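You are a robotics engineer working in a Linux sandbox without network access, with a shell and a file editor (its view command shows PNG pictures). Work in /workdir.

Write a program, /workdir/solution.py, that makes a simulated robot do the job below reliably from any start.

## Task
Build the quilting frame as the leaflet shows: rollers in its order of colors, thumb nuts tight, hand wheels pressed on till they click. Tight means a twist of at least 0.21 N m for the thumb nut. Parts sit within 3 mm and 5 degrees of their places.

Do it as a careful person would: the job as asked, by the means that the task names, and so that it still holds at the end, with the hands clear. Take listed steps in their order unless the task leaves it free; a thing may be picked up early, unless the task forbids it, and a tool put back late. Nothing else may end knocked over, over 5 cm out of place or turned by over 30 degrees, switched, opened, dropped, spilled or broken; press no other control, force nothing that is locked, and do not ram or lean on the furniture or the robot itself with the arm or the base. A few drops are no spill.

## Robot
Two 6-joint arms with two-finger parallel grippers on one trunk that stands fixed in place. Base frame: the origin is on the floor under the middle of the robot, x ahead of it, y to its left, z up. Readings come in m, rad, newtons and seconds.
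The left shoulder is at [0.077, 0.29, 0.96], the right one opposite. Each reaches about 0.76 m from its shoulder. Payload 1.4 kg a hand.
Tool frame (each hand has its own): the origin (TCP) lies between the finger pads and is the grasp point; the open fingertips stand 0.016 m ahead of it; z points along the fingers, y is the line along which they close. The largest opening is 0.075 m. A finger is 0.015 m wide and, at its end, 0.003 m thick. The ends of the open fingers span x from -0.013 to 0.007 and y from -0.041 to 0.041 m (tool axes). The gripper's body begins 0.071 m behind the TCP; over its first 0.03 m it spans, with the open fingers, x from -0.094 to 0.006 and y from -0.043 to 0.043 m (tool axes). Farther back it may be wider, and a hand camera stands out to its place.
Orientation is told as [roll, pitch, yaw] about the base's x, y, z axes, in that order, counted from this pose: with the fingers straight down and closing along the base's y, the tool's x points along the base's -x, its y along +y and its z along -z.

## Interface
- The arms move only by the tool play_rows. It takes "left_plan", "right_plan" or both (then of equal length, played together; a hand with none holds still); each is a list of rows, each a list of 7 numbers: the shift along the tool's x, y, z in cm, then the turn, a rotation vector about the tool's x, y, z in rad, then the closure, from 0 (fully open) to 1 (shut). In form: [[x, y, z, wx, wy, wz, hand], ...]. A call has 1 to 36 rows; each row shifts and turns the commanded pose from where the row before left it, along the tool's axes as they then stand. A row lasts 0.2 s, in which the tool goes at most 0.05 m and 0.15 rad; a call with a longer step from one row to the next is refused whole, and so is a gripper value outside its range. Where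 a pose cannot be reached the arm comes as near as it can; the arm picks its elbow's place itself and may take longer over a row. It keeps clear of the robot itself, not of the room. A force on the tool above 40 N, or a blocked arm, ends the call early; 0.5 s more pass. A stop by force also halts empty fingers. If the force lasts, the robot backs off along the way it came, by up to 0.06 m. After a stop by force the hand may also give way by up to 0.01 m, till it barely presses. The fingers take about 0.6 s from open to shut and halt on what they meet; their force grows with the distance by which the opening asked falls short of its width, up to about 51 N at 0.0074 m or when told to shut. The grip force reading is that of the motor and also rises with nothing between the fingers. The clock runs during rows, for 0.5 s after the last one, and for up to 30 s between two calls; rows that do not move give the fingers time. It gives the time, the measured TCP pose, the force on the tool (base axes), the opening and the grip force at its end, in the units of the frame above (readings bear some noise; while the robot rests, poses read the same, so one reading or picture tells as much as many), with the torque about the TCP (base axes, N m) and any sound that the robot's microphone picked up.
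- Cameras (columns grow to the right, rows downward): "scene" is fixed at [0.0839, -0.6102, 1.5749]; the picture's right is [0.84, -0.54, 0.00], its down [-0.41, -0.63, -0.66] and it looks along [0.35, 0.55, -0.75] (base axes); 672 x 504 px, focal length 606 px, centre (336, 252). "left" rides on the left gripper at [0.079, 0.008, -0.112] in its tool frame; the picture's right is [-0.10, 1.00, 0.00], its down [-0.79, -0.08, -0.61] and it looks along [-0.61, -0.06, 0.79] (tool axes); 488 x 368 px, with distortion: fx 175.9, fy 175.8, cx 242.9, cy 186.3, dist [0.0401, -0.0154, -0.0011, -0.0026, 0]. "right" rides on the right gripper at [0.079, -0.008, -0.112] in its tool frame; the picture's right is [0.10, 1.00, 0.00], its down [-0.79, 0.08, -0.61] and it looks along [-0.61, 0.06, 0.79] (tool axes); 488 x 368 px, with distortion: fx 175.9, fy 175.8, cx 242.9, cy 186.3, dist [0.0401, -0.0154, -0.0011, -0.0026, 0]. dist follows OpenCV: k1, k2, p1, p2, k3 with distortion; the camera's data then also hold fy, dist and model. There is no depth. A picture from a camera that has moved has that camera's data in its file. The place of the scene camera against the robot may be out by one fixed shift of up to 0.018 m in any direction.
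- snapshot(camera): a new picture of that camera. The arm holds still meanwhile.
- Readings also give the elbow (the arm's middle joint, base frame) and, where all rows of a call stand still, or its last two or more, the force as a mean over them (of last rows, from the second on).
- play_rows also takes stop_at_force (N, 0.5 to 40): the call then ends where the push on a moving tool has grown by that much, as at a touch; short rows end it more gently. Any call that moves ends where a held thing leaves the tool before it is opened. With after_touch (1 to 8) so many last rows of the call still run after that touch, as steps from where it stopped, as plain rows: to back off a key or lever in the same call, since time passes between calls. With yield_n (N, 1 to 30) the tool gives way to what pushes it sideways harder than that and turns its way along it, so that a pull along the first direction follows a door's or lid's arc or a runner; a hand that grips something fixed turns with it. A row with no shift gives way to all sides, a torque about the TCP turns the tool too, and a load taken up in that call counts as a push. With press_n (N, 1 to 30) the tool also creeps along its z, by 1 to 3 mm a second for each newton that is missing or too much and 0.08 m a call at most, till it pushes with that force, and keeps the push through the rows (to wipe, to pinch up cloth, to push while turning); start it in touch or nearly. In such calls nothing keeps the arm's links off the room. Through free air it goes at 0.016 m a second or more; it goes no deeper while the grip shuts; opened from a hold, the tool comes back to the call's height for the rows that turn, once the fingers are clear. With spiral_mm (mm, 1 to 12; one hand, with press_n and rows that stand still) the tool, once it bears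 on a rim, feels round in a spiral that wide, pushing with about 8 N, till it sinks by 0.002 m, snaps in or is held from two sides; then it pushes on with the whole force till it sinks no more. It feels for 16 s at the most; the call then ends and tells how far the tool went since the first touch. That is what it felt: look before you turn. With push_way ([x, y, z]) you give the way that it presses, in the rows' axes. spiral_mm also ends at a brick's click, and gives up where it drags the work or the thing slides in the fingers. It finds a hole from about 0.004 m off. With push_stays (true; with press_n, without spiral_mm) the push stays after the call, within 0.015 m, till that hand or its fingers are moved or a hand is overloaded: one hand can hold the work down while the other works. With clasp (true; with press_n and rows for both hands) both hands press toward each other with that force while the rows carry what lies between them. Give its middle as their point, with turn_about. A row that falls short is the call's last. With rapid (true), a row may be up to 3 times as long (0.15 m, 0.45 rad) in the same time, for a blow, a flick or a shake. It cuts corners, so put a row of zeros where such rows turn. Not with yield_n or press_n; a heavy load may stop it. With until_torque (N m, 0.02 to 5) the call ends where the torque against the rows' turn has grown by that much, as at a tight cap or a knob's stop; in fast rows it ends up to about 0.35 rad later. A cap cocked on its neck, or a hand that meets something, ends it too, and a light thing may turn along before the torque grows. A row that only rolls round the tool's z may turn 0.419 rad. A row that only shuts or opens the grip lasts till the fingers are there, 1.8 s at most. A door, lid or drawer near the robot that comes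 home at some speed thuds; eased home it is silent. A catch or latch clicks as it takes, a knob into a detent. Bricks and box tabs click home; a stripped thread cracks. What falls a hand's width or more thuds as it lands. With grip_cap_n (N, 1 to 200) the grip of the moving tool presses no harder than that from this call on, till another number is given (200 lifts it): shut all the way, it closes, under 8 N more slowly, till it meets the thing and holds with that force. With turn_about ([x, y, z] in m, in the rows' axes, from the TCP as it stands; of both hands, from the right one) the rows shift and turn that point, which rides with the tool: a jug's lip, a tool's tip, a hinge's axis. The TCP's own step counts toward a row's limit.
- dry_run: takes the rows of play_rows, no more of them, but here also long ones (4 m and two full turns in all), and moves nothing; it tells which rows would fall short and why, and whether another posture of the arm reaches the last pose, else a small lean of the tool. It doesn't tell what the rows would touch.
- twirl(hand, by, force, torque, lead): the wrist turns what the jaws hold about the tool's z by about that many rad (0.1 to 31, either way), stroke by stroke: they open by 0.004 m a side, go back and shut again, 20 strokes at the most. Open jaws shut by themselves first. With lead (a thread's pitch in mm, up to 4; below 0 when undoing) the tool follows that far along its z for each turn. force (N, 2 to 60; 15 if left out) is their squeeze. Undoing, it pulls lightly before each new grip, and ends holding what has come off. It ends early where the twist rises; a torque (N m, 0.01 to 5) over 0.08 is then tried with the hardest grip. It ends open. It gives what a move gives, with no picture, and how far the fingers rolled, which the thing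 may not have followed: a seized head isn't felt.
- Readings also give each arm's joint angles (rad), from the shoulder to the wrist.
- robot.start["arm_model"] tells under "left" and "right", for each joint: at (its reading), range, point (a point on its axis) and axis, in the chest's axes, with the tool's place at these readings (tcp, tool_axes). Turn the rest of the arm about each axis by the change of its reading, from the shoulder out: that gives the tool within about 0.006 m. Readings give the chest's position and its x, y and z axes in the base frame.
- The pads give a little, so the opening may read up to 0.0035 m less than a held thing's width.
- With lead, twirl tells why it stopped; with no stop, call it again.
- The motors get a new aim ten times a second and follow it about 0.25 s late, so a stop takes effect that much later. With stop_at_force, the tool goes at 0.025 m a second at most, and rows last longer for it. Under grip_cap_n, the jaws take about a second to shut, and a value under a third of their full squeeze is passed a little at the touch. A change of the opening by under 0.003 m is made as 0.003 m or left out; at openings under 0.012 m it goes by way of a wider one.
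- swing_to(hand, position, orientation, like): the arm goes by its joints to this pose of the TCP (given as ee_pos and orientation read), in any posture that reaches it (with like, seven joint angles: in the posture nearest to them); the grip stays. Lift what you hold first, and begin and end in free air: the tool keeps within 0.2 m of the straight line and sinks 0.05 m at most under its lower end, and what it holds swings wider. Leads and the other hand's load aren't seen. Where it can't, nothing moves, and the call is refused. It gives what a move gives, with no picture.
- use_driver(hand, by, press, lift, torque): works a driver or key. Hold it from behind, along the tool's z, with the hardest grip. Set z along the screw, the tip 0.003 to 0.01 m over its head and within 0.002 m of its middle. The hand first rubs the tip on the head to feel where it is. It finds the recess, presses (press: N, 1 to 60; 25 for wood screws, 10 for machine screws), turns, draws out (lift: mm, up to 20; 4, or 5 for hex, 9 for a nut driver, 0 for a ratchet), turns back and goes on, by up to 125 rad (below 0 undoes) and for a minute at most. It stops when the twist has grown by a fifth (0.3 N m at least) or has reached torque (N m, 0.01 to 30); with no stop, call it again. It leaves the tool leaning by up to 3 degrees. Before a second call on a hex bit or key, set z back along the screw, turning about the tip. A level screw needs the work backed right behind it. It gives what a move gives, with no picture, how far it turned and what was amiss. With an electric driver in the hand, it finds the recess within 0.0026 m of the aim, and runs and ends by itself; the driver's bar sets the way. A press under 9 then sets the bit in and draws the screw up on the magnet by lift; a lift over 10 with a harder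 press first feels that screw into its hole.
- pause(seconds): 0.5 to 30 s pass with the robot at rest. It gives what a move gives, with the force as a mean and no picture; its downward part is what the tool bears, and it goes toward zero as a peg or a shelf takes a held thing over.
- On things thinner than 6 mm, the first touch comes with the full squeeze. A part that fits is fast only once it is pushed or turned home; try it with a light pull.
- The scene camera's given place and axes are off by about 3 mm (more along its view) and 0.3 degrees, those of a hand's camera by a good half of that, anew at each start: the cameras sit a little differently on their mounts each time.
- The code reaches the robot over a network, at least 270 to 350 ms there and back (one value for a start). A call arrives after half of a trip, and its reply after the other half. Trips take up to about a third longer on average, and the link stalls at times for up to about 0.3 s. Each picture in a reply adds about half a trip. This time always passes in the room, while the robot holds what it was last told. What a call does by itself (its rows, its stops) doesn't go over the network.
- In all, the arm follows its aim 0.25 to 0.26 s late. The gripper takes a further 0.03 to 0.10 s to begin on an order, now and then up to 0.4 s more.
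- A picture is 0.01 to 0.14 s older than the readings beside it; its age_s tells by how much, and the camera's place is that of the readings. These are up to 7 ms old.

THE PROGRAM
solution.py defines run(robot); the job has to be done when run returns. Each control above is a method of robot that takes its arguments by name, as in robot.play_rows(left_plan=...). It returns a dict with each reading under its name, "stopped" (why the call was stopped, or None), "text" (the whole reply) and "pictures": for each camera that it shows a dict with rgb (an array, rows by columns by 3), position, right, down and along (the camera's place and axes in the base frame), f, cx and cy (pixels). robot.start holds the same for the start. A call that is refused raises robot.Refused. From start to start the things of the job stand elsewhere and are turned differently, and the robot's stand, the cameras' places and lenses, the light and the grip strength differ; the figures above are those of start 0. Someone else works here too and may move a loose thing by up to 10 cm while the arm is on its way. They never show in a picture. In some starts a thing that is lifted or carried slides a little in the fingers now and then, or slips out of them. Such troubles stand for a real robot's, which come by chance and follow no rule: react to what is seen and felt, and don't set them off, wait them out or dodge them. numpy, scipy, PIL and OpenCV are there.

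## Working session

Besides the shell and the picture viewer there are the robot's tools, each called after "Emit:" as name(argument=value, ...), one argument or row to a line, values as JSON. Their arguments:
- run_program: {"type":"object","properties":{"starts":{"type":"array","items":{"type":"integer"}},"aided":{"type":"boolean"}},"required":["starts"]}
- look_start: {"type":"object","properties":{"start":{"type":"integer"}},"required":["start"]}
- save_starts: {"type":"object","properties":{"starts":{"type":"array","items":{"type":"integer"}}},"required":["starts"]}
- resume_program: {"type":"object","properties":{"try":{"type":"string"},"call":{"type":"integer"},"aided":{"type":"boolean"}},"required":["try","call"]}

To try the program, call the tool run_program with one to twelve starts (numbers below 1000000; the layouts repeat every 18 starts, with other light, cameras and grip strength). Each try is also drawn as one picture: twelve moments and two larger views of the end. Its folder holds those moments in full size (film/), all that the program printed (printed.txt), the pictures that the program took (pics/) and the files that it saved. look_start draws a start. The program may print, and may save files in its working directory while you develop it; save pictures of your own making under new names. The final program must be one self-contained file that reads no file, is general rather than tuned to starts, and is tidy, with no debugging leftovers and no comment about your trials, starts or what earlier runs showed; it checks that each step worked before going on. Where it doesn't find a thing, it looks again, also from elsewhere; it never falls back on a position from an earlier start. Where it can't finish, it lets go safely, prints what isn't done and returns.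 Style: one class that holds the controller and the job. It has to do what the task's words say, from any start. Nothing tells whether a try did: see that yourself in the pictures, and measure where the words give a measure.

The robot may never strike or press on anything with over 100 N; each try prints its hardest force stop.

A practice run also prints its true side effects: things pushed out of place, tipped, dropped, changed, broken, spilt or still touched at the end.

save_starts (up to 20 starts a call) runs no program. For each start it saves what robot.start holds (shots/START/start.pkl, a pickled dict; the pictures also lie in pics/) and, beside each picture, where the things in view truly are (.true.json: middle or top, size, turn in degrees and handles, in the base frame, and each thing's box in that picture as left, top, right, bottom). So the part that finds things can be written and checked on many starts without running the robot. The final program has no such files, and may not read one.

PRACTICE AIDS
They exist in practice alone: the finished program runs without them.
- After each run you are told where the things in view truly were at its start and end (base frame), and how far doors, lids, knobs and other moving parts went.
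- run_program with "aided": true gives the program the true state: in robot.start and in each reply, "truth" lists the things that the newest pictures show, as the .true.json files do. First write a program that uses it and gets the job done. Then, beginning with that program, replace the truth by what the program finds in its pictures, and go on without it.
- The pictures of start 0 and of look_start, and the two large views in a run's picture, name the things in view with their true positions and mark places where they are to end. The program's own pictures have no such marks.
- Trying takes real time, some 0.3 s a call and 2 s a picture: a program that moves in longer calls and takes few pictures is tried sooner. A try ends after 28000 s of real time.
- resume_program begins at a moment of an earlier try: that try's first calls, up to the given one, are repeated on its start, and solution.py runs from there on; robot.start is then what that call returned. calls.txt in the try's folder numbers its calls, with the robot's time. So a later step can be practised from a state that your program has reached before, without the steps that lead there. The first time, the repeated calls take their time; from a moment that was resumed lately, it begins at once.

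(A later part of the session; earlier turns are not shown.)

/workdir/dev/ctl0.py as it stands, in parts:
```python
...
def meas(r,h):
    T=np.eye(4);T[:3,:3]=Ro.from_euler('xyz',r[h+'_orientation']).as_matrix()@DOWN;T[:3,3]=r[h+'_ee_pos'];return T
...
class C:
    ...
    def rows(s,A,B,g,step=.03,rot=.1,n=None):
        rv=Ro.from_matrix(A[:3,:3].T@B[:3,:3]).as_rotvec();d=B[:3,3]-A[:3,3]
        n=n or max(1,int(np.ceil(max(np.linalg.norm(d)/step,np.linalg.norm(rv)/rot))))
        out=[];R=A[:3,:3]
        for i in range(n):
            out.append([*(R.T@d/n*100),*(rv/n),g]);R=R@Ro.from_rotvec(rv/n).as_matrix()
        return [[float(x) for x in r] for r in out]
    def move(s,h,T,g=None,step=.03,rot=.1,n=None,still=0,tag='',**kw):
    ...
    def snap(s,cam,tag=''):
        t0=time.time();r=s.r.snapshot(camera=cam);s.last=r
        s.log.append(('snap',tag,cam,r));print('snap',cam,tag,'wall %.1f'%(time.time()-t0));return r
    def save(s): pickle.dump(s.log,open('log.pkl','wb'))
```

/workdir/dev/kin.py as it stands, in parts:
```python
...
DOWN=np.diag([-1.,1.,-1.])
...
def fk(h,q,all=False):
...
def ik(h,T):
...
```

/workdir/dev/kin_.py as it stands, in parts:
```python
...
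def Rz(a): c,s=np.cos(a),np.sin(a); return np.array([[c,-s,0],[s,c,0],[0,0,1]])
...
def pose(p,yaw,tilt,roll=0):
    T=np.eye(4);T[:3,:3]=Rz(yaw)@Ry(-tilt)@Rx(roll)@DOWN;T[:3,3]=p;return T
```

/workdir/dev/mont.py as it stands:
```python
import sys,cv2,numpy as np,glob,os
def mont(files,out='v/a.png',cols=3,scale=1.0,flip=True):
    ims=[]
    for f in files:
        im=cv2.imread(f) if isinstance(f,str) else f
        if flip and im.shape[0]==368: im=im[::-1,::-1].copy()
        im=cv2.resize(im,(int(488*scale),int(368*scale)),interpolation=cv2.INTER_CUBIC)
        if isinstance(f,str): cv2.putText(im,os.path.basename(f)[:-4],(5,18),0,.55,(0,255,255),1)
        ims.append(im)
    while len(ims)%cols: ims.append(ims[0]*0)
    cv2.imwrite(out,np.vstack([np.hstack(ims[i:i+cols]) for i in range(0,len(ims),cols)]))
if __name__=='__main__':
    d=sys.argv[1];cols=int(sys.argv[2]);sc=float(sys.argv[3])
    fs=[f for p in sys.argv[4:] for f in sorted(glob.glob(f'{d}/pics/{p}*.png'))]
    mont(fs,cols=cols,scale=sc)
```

View /workdir/v/a.png

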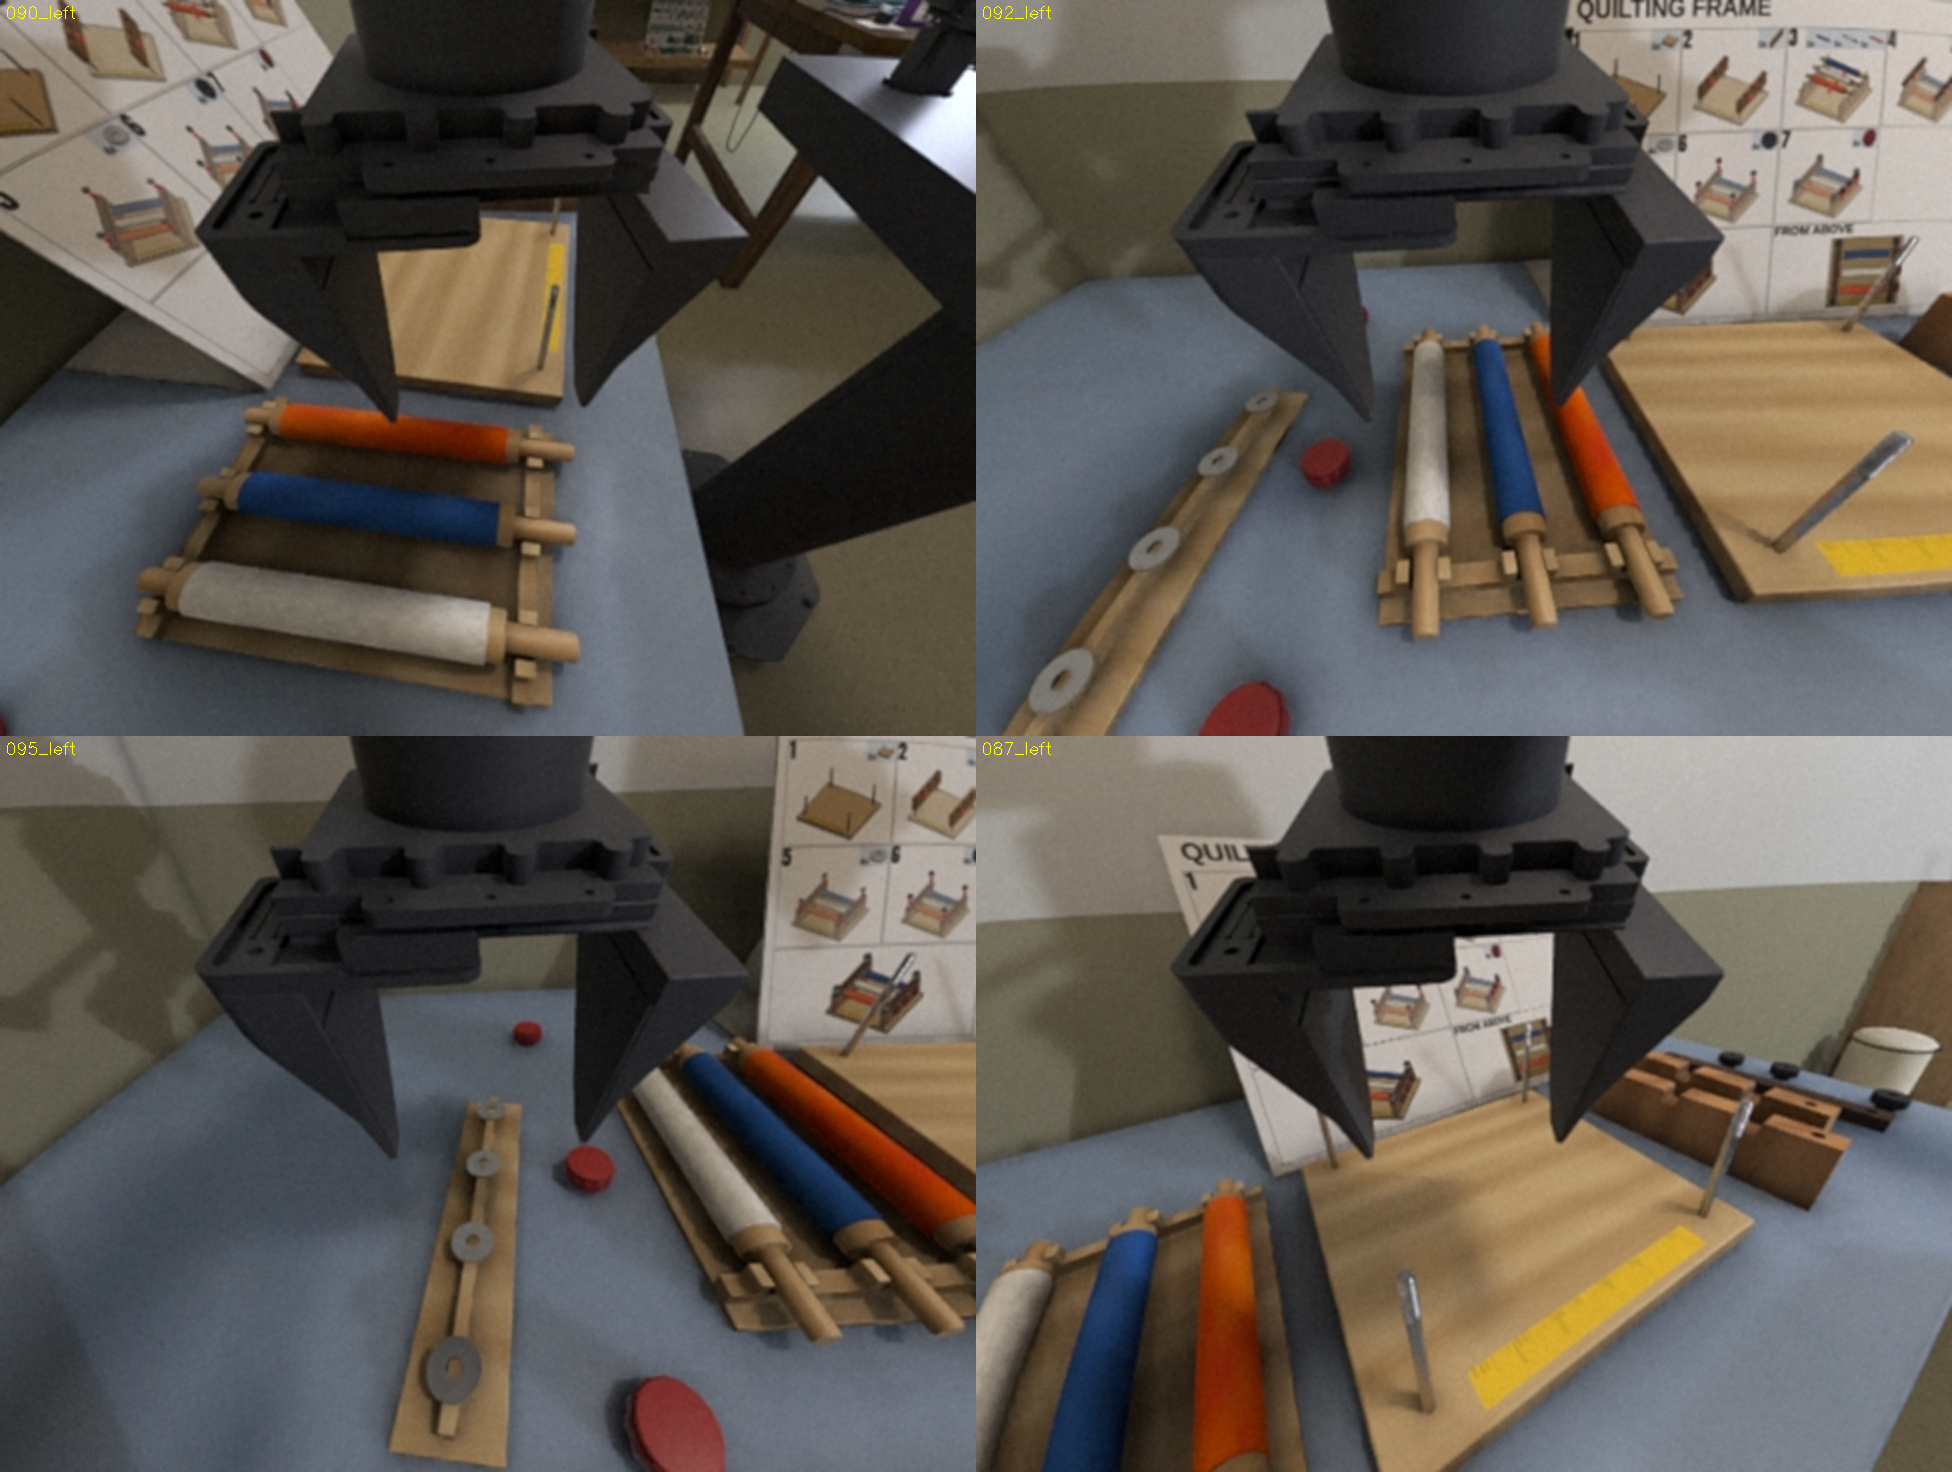

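```bash
cd /workdir; cat > dev/e2.py <<'E'
def run(robot):
    c=C(robot);D=np.radians
    try:
        B=np.array([.559,-.009,0]);R=Rz(D(-2))
        S={h:B+R@[-.093,sg*.097,.83] for h,sg in (('right',-1),('left',1))}
        for h,sg in (('right',-1),('left',1)):
            c.move(h,pose(S[h]+[-.03,0,.08],0,D(10)),g=.4)
            c.move(h,pose(S[h]+[-.03,0,.0],0,D(10)));c.snap(h)
            c.move(h,pose(S[h],0,D(10)),stop_at_force=15);c.snap(h)
        for h in S:
            c.move(h,c.cmd[h],g=1,still=4,grip_cap_n=15);c.snap(h)
        for k in range(3):
            plan={}
            for h in S:
                T=c.cmd[h].copy();T[0,3]-=.03;plan[h+'_plan']=c.rows(c.cmd[h],T,1,n=6);c.cmd[h]=T
            r=robot.play_rows(**plan,stop_at_force=25);print(r['stopped'],r['left_ee_pos'],r['right_ee_pos'],r['left_ft_force'],r['right_ft_force'])
            if r['stopped']:
                print(r['text']);break
        c.snap('scene')
        for h in S:
            c.cmd[h]=meas(r,h)
            c.move(h,c.cmd[h],g=.4,still=4)
            T=c.cmd[h].copy();T[2,3]+=.1;c.move(h,T)
        c.move('right',pose([.33,-.35,1.0],0,0))
        for t in (20,40,50,60):
            c.move('left',pose([.55+.002*t,.58,.86],D(28),D(t)),g=.7)
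            T=c.cmd['left'].copy();T[2,3]=.73
            r=c.move('left',T,stop_at_force=8,step=.005);print(t,r['left_ee_pos'],r['left_orientation'],r['left_wrist_torque'],r['text'][:300] if t==20 else '')
            c.snap('left');c.snap('scene')
            c.cmd['left']=meas(r,'left');T=c.cmd['left'].copy();T[2,3]=.86;c.move('left',T)
    finally: c.save()
E
cat dev/kin_.py dev/ctl0.py dev/e2.py > solution.py
```

```text
(no output)
```

Emit:
run_program(
  starts=[2],
)

```text
start 2: the program ran to its end; ended at 70 s after 43 calls; force stops 0; side effects: none; picture: runs/004_start2/film.png
truly, at the start (base frame, m): frame base middle [0.559, -0.009, 0.792], turned -92.0 degrees; side cheek middle [0.54, -0.191, 0.767], turned -85.0 degrees; cap rail middle [0.597, -0.315, 0.747], turned -90.0 degrees; side cheek middle [0.56, -0.246, 0.767], turned -90.0 degrees; cap rail middle [0.543, -0.366, 0.747], turned -88.0 degrees; orange roller middle [0.563, 0.167, 0.76], turned -90.0 degrees; white roller middle [0.563, 0.271, 0.76], turned -90.0 degrees; blue roller middle [0.563, 0.219, 0.76], turned -90.0 degrees; washer middle [0.442, 0.421, 0.756], turned -8.0 degrees; washer middle [0.496, 0.413, 0.756], turned -8.0 degrees; washer middle [0.549, 0.406, 0.756], turned -8.0 degrees; washer middle [0.603, 0.398, 0.756], turned -8.0 degrees; hand wheel middle [0.422, 0.341, 0.749], turned 3.0 degrees; hand wheel middle [0.546, 0.338, 0.749], turned -5.0 degrees; hand wheel middle [0.737, 0.354, 0.749], turned -27.0 degrees; thumb nut middle [0.448, -0.42, 0.748], turned 3.0 degrees
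truly, at the end (base frame, m): frame base middle [0.478, -0.01, 0.792], turned -90.0 degrees; side cheek middle [0.54, -0.191, 0.767], turned -85.0 degrees; cap rail middle [0.597, -0.315, 0.747], turned -90.0 degrees; side cheek middle [0.56, -0.246, 0.767], turned -90.0 degrees; cap rail middle [0.543, -0.366, 0.747], turned -88.0 degrees; orange roller middle [0.563, 0.167, 0.76], turned -90.0 degrees; white roller middle [0.563, 0.271, 0.76], turned -90.0 degrees; blue roller middle [0.563, 0.219, 0.76], turned -90.0 degrees; washer middle [0.442, 0.421, 0.756], turned -8.0 degrees; washer middle [0.496, 0.413, 0.756], turned -8.0 degrees; washer middle [0.549, 0.406, 0.756], turned -8.0 degrees; washer middle [0.603, 0.398, 0.756], turned -8.0 degrees; hand wheel middle [0.422, 0.341, 0.749], turned 3.0 degrees; hand wheel middle [0.546, 0.338, 0.749], turned -5.0 degrees; hand wheel middle [0.737, 0.354, 0.749], turned -27.0 degrees; thumb nut middle [0.448, -0.42, 0.748], turned 3.0 degrees
cene  wall 0.8
 left t 49.5 wall 0.7 stop None err mm [-8.7 -3.9 -7.6] dq mrad [ 0.7163  7.7709  7.4368 29.3735  0.4495 -0.3365] F [9.7, 4.9, 0.1] op 0.0214 []
 left t 51.5 wall 0.9 stop stopped in row 4 (left hand): the arm was blocked (forearm on something outside); the commanded pose is now the measured one err mm [ -8.5 -15.1  13.2] dq mrad [ 17.4268 -49.8712  28.2689  61.8175   5.8958   5.2141] F [-10.2, -5.7, 0.0] op 0.0214 []
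 left t 55.4 wall 2.0 stop stopped in row 15 (left hand): the force on the tool changed by as much as was asked; the commanded pose now lies on the row's line, as far along as the tool got err mm [ -9.6 -16.7  91.3] dq mrad [  19.4268 -222.1103   59.5962  186.7292    5.8958    5.2141] F [-9.2, -3.6, 0.7] op 0.0214 []
40 [0.6204, 0.5633, 0.8213] [0.004, -0.674, 0.476] [0.07, -0.08, -0.01] 
snap left  wall 2.0
snap scene  wall 0.8
 left t 57.8 wall 0.7 stop None err mm [ 4.7  3.8 -1.6] dq mrad [ -2.6172  30.0287 -46.7588   7.5612  -1.3873  -0.3098] F [-3.7, -2.2, -1.4] op 0.0214 []
 left t 59.1 wall 0.6 stop None err mm [ -6.8  -3.  -11.6] dq mrad [ -3.0495  30.5508 -52.9408  85.7505  -9.9567  -1.564 ] F [1.7, 0.4, -2.3] op 0.0214 []
 left t 60.2 wall 0.5 stop stopped in row 1 (left hand): the force on the tool changed by as much as was asked; the commanded pose now lies on the row's line, as far along as the tool got err mm [ -2.   -1.3 120.7] dq mrad [  -1.0495 -204.2886 -115.0593  357.7084  -11.9567   -1.564 ] F [-3.4, -2.1, -1.2] op 0.0214 []
50 [0.648, 0.5787, 0.8507] [-0.005, -0.836, 0.487] [-0.03, -0.02, 0.02] 
snap left  wall 0.6
snap scene  wall 0.8
 left t 62.4 wall 0.6 stop None err mm [ 1.   1.2 -2.8] dq mrad [ -1.3736   6.8064   1.1488 -12.0103  -3.1676  -0.7821] F [1.4, -0.1, -3.3] op 0.0214 []
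 left t 64.1 wall 0.8 stop None err mm [-3.4 -1.  -6. ] dq mrad [ -4.6286   7.5532 -15.4701  39.4188 -14.5488  -2.7058] F [8.6, 4.3, -1.5] op 0.0214 []
 left t 67.2 wall 1.6 stop stopped in row 11 (left hand): the force on the tool changed by as much as was asked; the commanded pose now lies on the row's line, as far along as the tool got err mm [ 0.9 -0.1 93.1] dq mrad [  -1.6286 -218.3429   45.8178  170.0271  -11.5488   -2.7058] F [2.7, 0.9, 0.6] op 0.0214 []
60 [0.6709, 0.5799, 0.8231] [-0.007, -1.051, 0.485] [-0.01, -0.02, -0.02] 
snap left  wall 0.8
snap scene  wall 0.7
 left t 69.6 wall 0.7 stop None err mm [ 2.4  0.2 -4. ] dq mrad [  2.416   11.1092   0.2608 -24.6624   2.2883   0.4012] F [0.2, -1.3, -3.1] op 0.0214 []
```

```bash
cd /workdir; head -50 runs/004_start2/printed.txt | cut -c1-260
```

```text
 right t 1.9 wall 1.0 stop None err mm [-4.9714 -0.3047  0.6   ] dq mrad [ 1.6492 -6.1542  7.6746 11.7129 -8.7302  5.8148] F [-4.0, -2.2, -1.6] op 0.045 []
 right t 3.4 wall 0.7 stop None err mm [-5.6714 -0.3047  3.2   ] dq mrad [ 1.6492 -7.2347 -1.4    28.868  -5.7302  3.8148] F [-0.5, 0.1, 1.1] op 0.045 []
snap right  wall 0.8
 right t 6.1 wall 1.1 stop None err mm [1.6286 1.2953 1.3   ] dq mrad [  0.1759  -4.2777   3.6299 -10.8796  -1.1148   4.0645] F [-6.8, -2.6, -0.2] op 0.045 []
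snap right  wall 1.0
 left t 8.8 wall 1.2 stop None err mm [-0.6419 -0.5866  1.7   ] dq mrad [ -2.4551   8.6934 -21.1652  20.4266 -10.2194  -1.1472] F [-4.2, 2.7, -1.2] op 0.045 []
 left t 10.3 wall 0.8 stop None err mm [-1.7419 -1.2866  4.3   ] dq mrad [  1.5449   3.3711 -24.5296  34.1134  -8.2194  -1.1472] F [-2.0, 0.1, 0.8] op 0.045 []
snap left  wall 0.7
 left t 12.9 wall 1.1 stop None err mm [ 1.3581 -3.2866  2.7   ] dq mrad [ 3.2854 -5.1728 -3.5948 -3.948  -3.6068 14.3256] F [-5.2, 3.1, 0.4] op 0.045 []
snap left  wall 0.9
 right t 17.9 wall 2.6 stop None err mm [ 1.1286 -0.4047  0.5   ] dq mrad [-1.8241 -4.2777  3.6299 -6.8796 -1.1148  2.0645] F [-3.1, 0.6, 0.6] op 0.0058 []
snap right  wall 1.1
 left t 22.8 wall 3.9 stop None err mm [-2.0419  0.7134  0.9   ] dq mrad [-0.7146  0.8272 -3.5948 13.052  -1.6068  4.3256] F [-5.6, 3.2, -0.6] op 0.0054 []
snap left  wall 0.8
None [0.4456, 0.0907, 0.8294] [0.4517, -0.1012, 0.8303] [6.6, -1.4, 1.5] [9.8, 2.6, 1.1]
None [0.4104, 0.0901, 0.8288] [0.4117, -0.1032, 0.8278] [4.7, -3.0, -0.2] [6.0, 2.8, 0.6]
None [0.3818, 0.0896, 0.8289] [0.3772, -0.1036, 0.8281] [5.1, -3.6, 0.7] [5.7, 3.0, 0.0]
snap scene  wall 1.1
 right t 32.5 wall 2.3 stop None err mm [-2.1 -0.2  1.1] dq mrad [ -2.8157  -3.634    3.6156   6.3396 -12.0448  -1.6965] F [4.1, 1.8, -1.3] op 0.0446 []
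 right t 34.2 wall 1.6 stop None err mm [ 1.6  1.6 -0.4] dq mrad [ -3.8157  -1.55     5.6373 -15.7662 -12.0448  -1.6965] F [0.9, 0.5, -1.1] op 0.0446 []
 left t 36.7 wall 1.6 stop None err mm [-0.1  0.  -0.5] dq mrad [ 0.4426  2.4549 -1.0967 -0.2554 -0.8058 -0.1236] F [1.1, -1.0, 0.0] op 0.0454 []
 left t 38.4 wall 1.1 stop None err mm [ 2.2 -2.3  0.2] dq mrad [  2.4426  -0.6008   1.9055 -14.2019   0.1942   1.8764] F [2.0, -0.5, -1.8] op 0.0454 []
 right t 41.1 wall 1.4 stop None err mm [ 0.  -0.1 -0.2] dq mrad [-4.0901 -2.2339  4.3716 -4.7304 -1.7963 19.9099] F [-3.8, 0.6, -1.7] op 0.0446 []
 left t 45.5 wall 2.1 stop stopped in row 18 (left hand): the arm was blocked (forearm on something outside); the commanded pose is now the measured one err mm [-18.7 -58.4  43.4] dq mrad None F [-8.7, -4.6, 5.3] op 0.0214 []
 left t 47.1 wall 1.1 stop stopped in row 3 (left hand): the force on the tool changed by as much as was asked; the commanded pose now lies on the row's line, as far along as the tool got err mm [-21.  -59.9 165.3] dq mrad None F [-7.0, -3.1, -1.1] op 0.0214 [
20 [0.569, 0.5201, 0.8953] [0.016, -0.396, 0.44] [0.04, -0.04, 0.01] t: 47.1
left_ee_pos: [0.569, 0.5201, 0.8953]
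left_orientation: [0.016, -0.396, 0.44]
left_ft_force: [-7.0, -3.1, -1.1]
left_wrist_torque: [0.04, -0.04, 0.01]
left_opening: 0.0214
left_gripper_force: 0.2
left_joint angles: [-0.401, 1.11, 0.0, 0.476, 1.161, 1.602, 0.035]
left_elbow: [0.2961, 0.4, 1.07
snap left  wall 0.7
snap scene  wall 0.8
 left t 49.5 wall 0.7 stop None err mm [-8.7 -3.9 -7.6] dq mrad [ 0.7163  7.7709  7.4368 29.3735  0.4495 -0.3365] F [9.7, 4.9, 0.1] op 0.0214 []
 left t 51.5 wall 0.9 stop stopped in row 4 (left hand): the arm was blocked (forearm on something outside); the commanded pose is now the measured one err mm [ -8.5 -15.1  13.2] dq mrad [ 17.4268 -49.8712  28.2689  61.8175   5.8958   5.2141] F [-10.2, -5.7, 0
 left t 55.4 wall 2.0 stop stopped in row 15 (left hand): the force on the tool changed by as much as was asked; the commanded pose now lies on the row's line, as far along as the tool got err mm [ -9.6 -16.7  91.3] dq mrad [  19.4268 -222.1103   59.5962  186.
40 [0.6204, 0.5633, 0.8213] [0.004, -0.674, 0.476] [0.07, -0.08, -0.01] 
snap left  wall 2.0
snap scene  wall 0.8
 left t 57.8 wall 0.7 stop None err mm [ 4.7  3.8 -1.6] dq mrad [ -2.6172  30.0287 -46.7588   7.5612  -1.3873  -0.3098] F [-3.7, -2.2, -1.4] op 0.0214 []
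 left t 59.1 wall 0.6 stop None err mm [ -6.8  -3.  -11.6] dq mrad [ -3.0495  30.5508 -52.9408  85.7505  -9.9567  -1.564 ] F [1.7, 0.4, -2.3] op 0.0214 []
 left t 60.2 wall 0.5 stop stopped in row 1 (left hand): the force on the tool changed by as much as was asked; the commanded pose now lies on the row's line, as far along as the tool got err mm [ -2.   -1.3 120.7] dq mrad [  -1.0495 -204.2886 -115.0593  357.7
50 [0.648, 0.5787, 0.8507] [-0.005, -0.836, 0.487] [-0.03, -0.02, 0.02] 
snap left  wall 0.6
snap scene  wall 0.8
 left t 62.4 wall 0.6 stop None err mm [ 1.   1.2 -2.8] dq mrad [ -1.3736   6.8064   1.1488 -12.0103  -3.1676  -0.7821] F [1.4, -0.1, -3.3] op 0.0214 []
 left t 64.1 wall 0.8 stop None err mm [-3.4 -1.  -6. ] dq mrad [ -4.6286   7.5532 -15.4701  39.4188 -14.5488  -2.7058] F [8.6, 4.3, -1.5] op 0.0214 []
```

View /workdir/runs/004_start2/film.png

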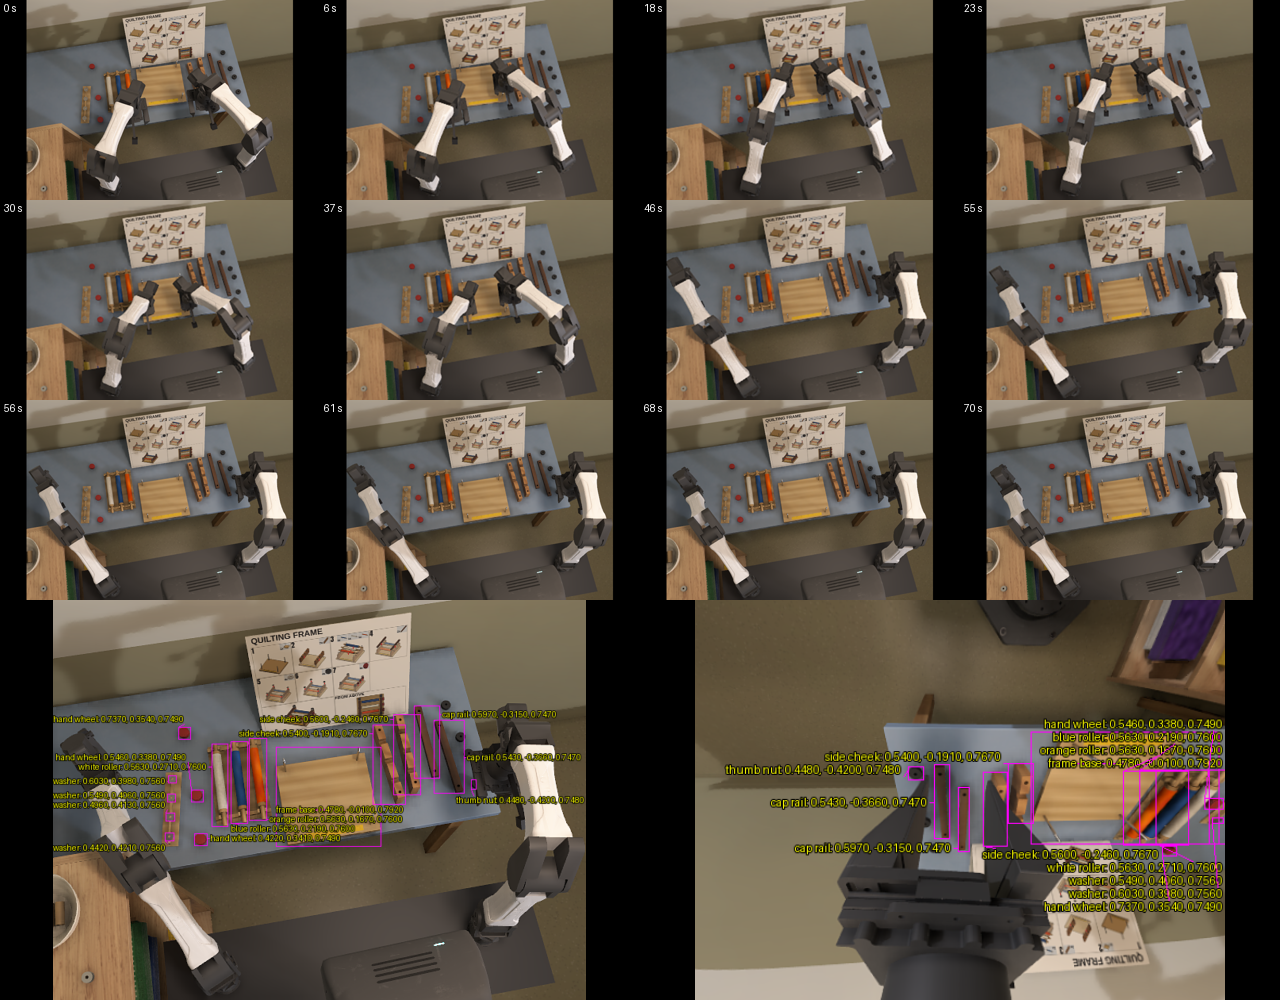

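```bash
cd /workdir; cat > dev/stiff.py <<'E'
import sys;sys.path.insert(0,'dev')
from kin import *
import pickle
np.set_printoptions(precision=3,suppress=True,linewidth=170)
def meas(r,h):
    T=np.eye(4);T[:3,:3]=Ro.from_euler('xyz',r[h+'_orientation']).as_matrix()@DOWN;T[:3,3]=r[h+'_ee_pos'];return T
def jac(h,q):
    T=fk(h,q);J=np.zeros((6,6))
    for i in range(6):
        d=np.zeros(6);d[i]=1e-6;U=fk(h,q+d);J[:3,i]=(U[:3,3]-T[:3,3])/1e-6;J[3:,i]=Ro.from_matrix(U[:3,:3]@T[:3,:3].T).as_rotvec()/1e-6
    return J
X=[];Y=[]
for f in ['runs/003_start2/log.pkl','runs/004_start2/log.pkl']:
  for e in pickle.load(open(f,'rb')):
    if e[0]!='move' or e[4]['stopped']: continue
    _,tag,h,T,r=e;qc=ik(h,T);q=ik(h,meas(r,h))
    if qc is None or q is None: continue
    tau=jac(h,q).T@np.r_[r[h+'_ft_force'],r[h+'_wrist_torque']]
    X.append(q-qc);Y.append(tau)
X=np.array(X);Y=np.array(Y)
for j in range(6):
    k=np.polyfit(X[:,j],Y[:,j],1);print(j,k,'corr',np.corrcoef(X[:,j],Y[:,j])[0,1],'tau range',np.percentile(Y[:,j],[2,50,98]),'dq',np.percentile(X[:,j],[2,50,98]))
E
python3 dev/stiff.py
python3 -c "
import cv2,numpy as np
ims=[]
for s in (2,8,13,14):
    im=cv2.imread(f'shots/{s}/pics/000_scene.png');ims.append(im[:, :336])
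cv2.imwrite('v/a.png',cv2.resize(np.hstack(ims),None,fx=1.5,fy=1.5,interpolation=cv2.INTER_CUBIC))
a=cv2.imread('runs/003_start2/pics/015_right.png')[::-1,::-1][150:350,90:340]
b=cv2.imread('runs/004_start2/pics/'+sorted(f for f in __import__('os').listdir('runs/004_start2/pics') if f.endswith('right.png'))[2])[::-1,::-1][150:350,120:370]
cv2.imwrite('v/b.png',cv2.resize(np.hstack([a,b]),None,fx=4,fy=4,interpolation=cv2.INTER_NEAREST))
"
```

```text
0 [2.869 0.023] corr 0.02495688467740668 tau range [-0.374  0.014  0.561] dq [-0.004  0.     0.004]
1 [0.841 0.179] corr 0.008300329219496935 tau range [-0.845  0.143  1.379] dq [-0.012 -0.004  0.011]
2 [7.858 0.034] corr 0.06350935626060242 tau range [-2.21  -0.     2.175] dq [-0.022  0.006  0.018]
3 [-14.973  -0.071] corr -0.20087674877188286 tau range [-1.795 -0.067  1.69 ] dq [-0.019 -0.004  0.035]
4 [ 0.628 -0.03 ] corr 0.02816577812290178 tau range [-0.214 -0.031  0.135] dq [-0.013 -0.005  0.009]
5 [ 4.144 -0.003] corr 0.6217719113872944 tau range [-0.12  -0.02   0.107] dq [-0.017 -0.003  0.022]
```

View /workdir/v/a.png

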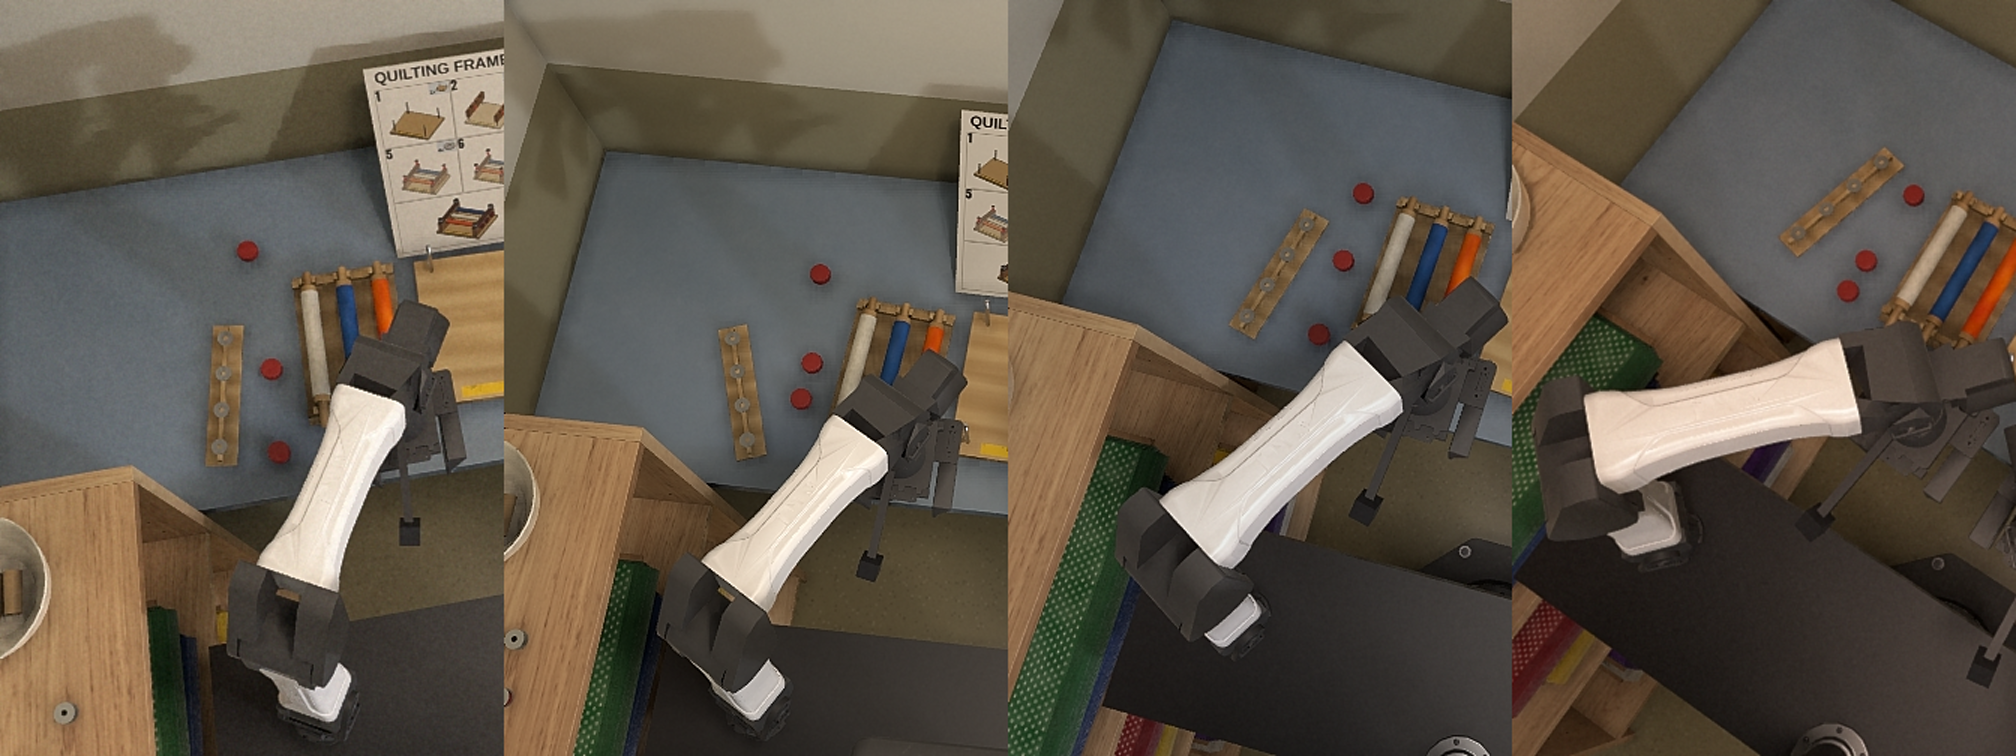

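View /workdir/v/b.png

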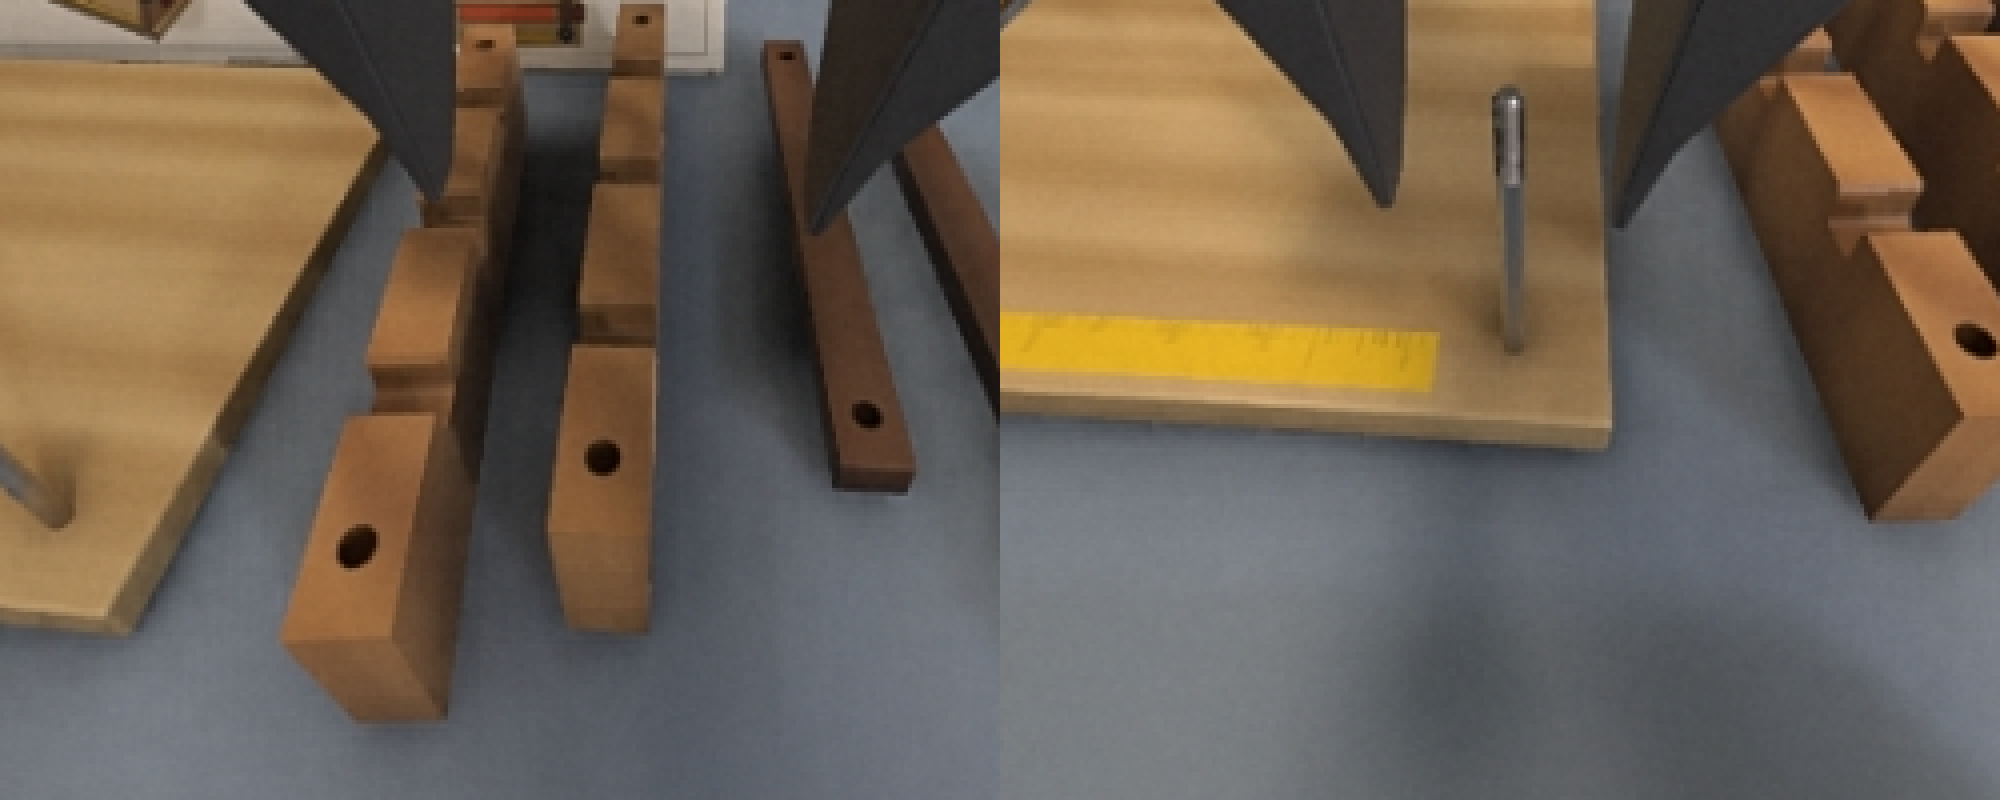

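```bash
cd /workdir
cat > dev/tri.py <<'E'
import pickle,numpy as np
np.set_printoptions(precision=3,suppress=True)
def ray(s,u,v):
    p=pickle.load(open(f'shots/{s}/start.pkl','rb'))['pictures']['scene']
    d=p['along']+p['right']*(u-p['cx'])/p['f']+p['down']*(v-p['cy'])/p['f'];return p['position'],d/np.linalg.norm(d)
def tri(obs):
    A=0;b=0
    for o in obs:
        c,d=ray(*o);M=np.eye(3)-np.outer(d,d);A=A+M;b=b+M@c
    return np.linalg.solve(A,b)
def onz(s,u,v,z=.74):
    c,d=ray(s,u,v);return c+d*(z-c[2])/d[2]
S=tri([(2,88.7,310.7),(8,90.7,284.7),(13,86,216),(14,98,142),(6,200,394)]);print('shelf',S)
print([onz(*o,S[2]) for o in [(2,88.7,310.7),(8,90.7,284.7),(13,86,216),(14,98,142),(6,200,394),(11,48,402)]])
print('table right near',onz(4,587,369),onz(8,569,366-504+504),onz(13,572,358),onz(12,563,359),onz(7,558,427),onz(14,550,443),onz(15,569,367),onz(5,563,439))
print('table right far',onz(4,601,133),onz(13,610,130),onz(12,542,147),onz(15,578,149))
print('leaflet bottom',onz(13,333,146),onz(13,515,190),onz(12,290,209),onz(12,471,213),onz(4,322,168),onz(4,511,202),onz(15,312,185),onz(15,496,211))
print('leaflet top',tri([(13,351,15),(12,287,87),(4,333,36),(0,445,21),(6,173,122)]),tri([(13,577,67),(12,491,94),(4,562,71),(0,624,137),(6,331,28)]))
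E
python3 dev/tri.py
```

```text
shelf [0.347 0.45  1.041]
[array([0.352, 0.45 , 1.041]), array([0.344, 0.451, 1.041]), array([0.351, 0.449, 1.041]), array([0.351, 0.455, 1.041]), array([0.338, 0.448, 1.041]), array([0.605, 0.087, 1.041])]
table right near [ 0.356 -0.466  0.74 ] [ 0.352 -0.476  0.74 ] [ 0.361 -0.466  0.74 ] [ 0.36  -0.453  0.74 ] [ 0.362 -0.461  0.74 ] [ 0.363 -0.469  0.74 ] [ 0.363 -0.475  0.74 ] [ 0.347 -0.472  0.74 ]
table right far [ 0.886 -0.467  0.74 ] [ 0.885 -0.469  0.74 ] [ 0.881 -0.447  0.74 ] [ 0.889 -0.475  0.74 ]
leaflet bottom [0.691 0.13  0.74 ] [ 0.691 -0.286  0.74 ] [0.691 0.149 0.74 ] [ 0.697 -0.27   0.74 ] [0.69  0.134 0.74 ] [ 0.684 -0.283  0.74 ] [0.697 0.131 0.74 ] [ 0.698 -0.296  0.74 ]
leaflet top [0.811 0.139 1.032] [ 0.802 -0.261  1.041]
```

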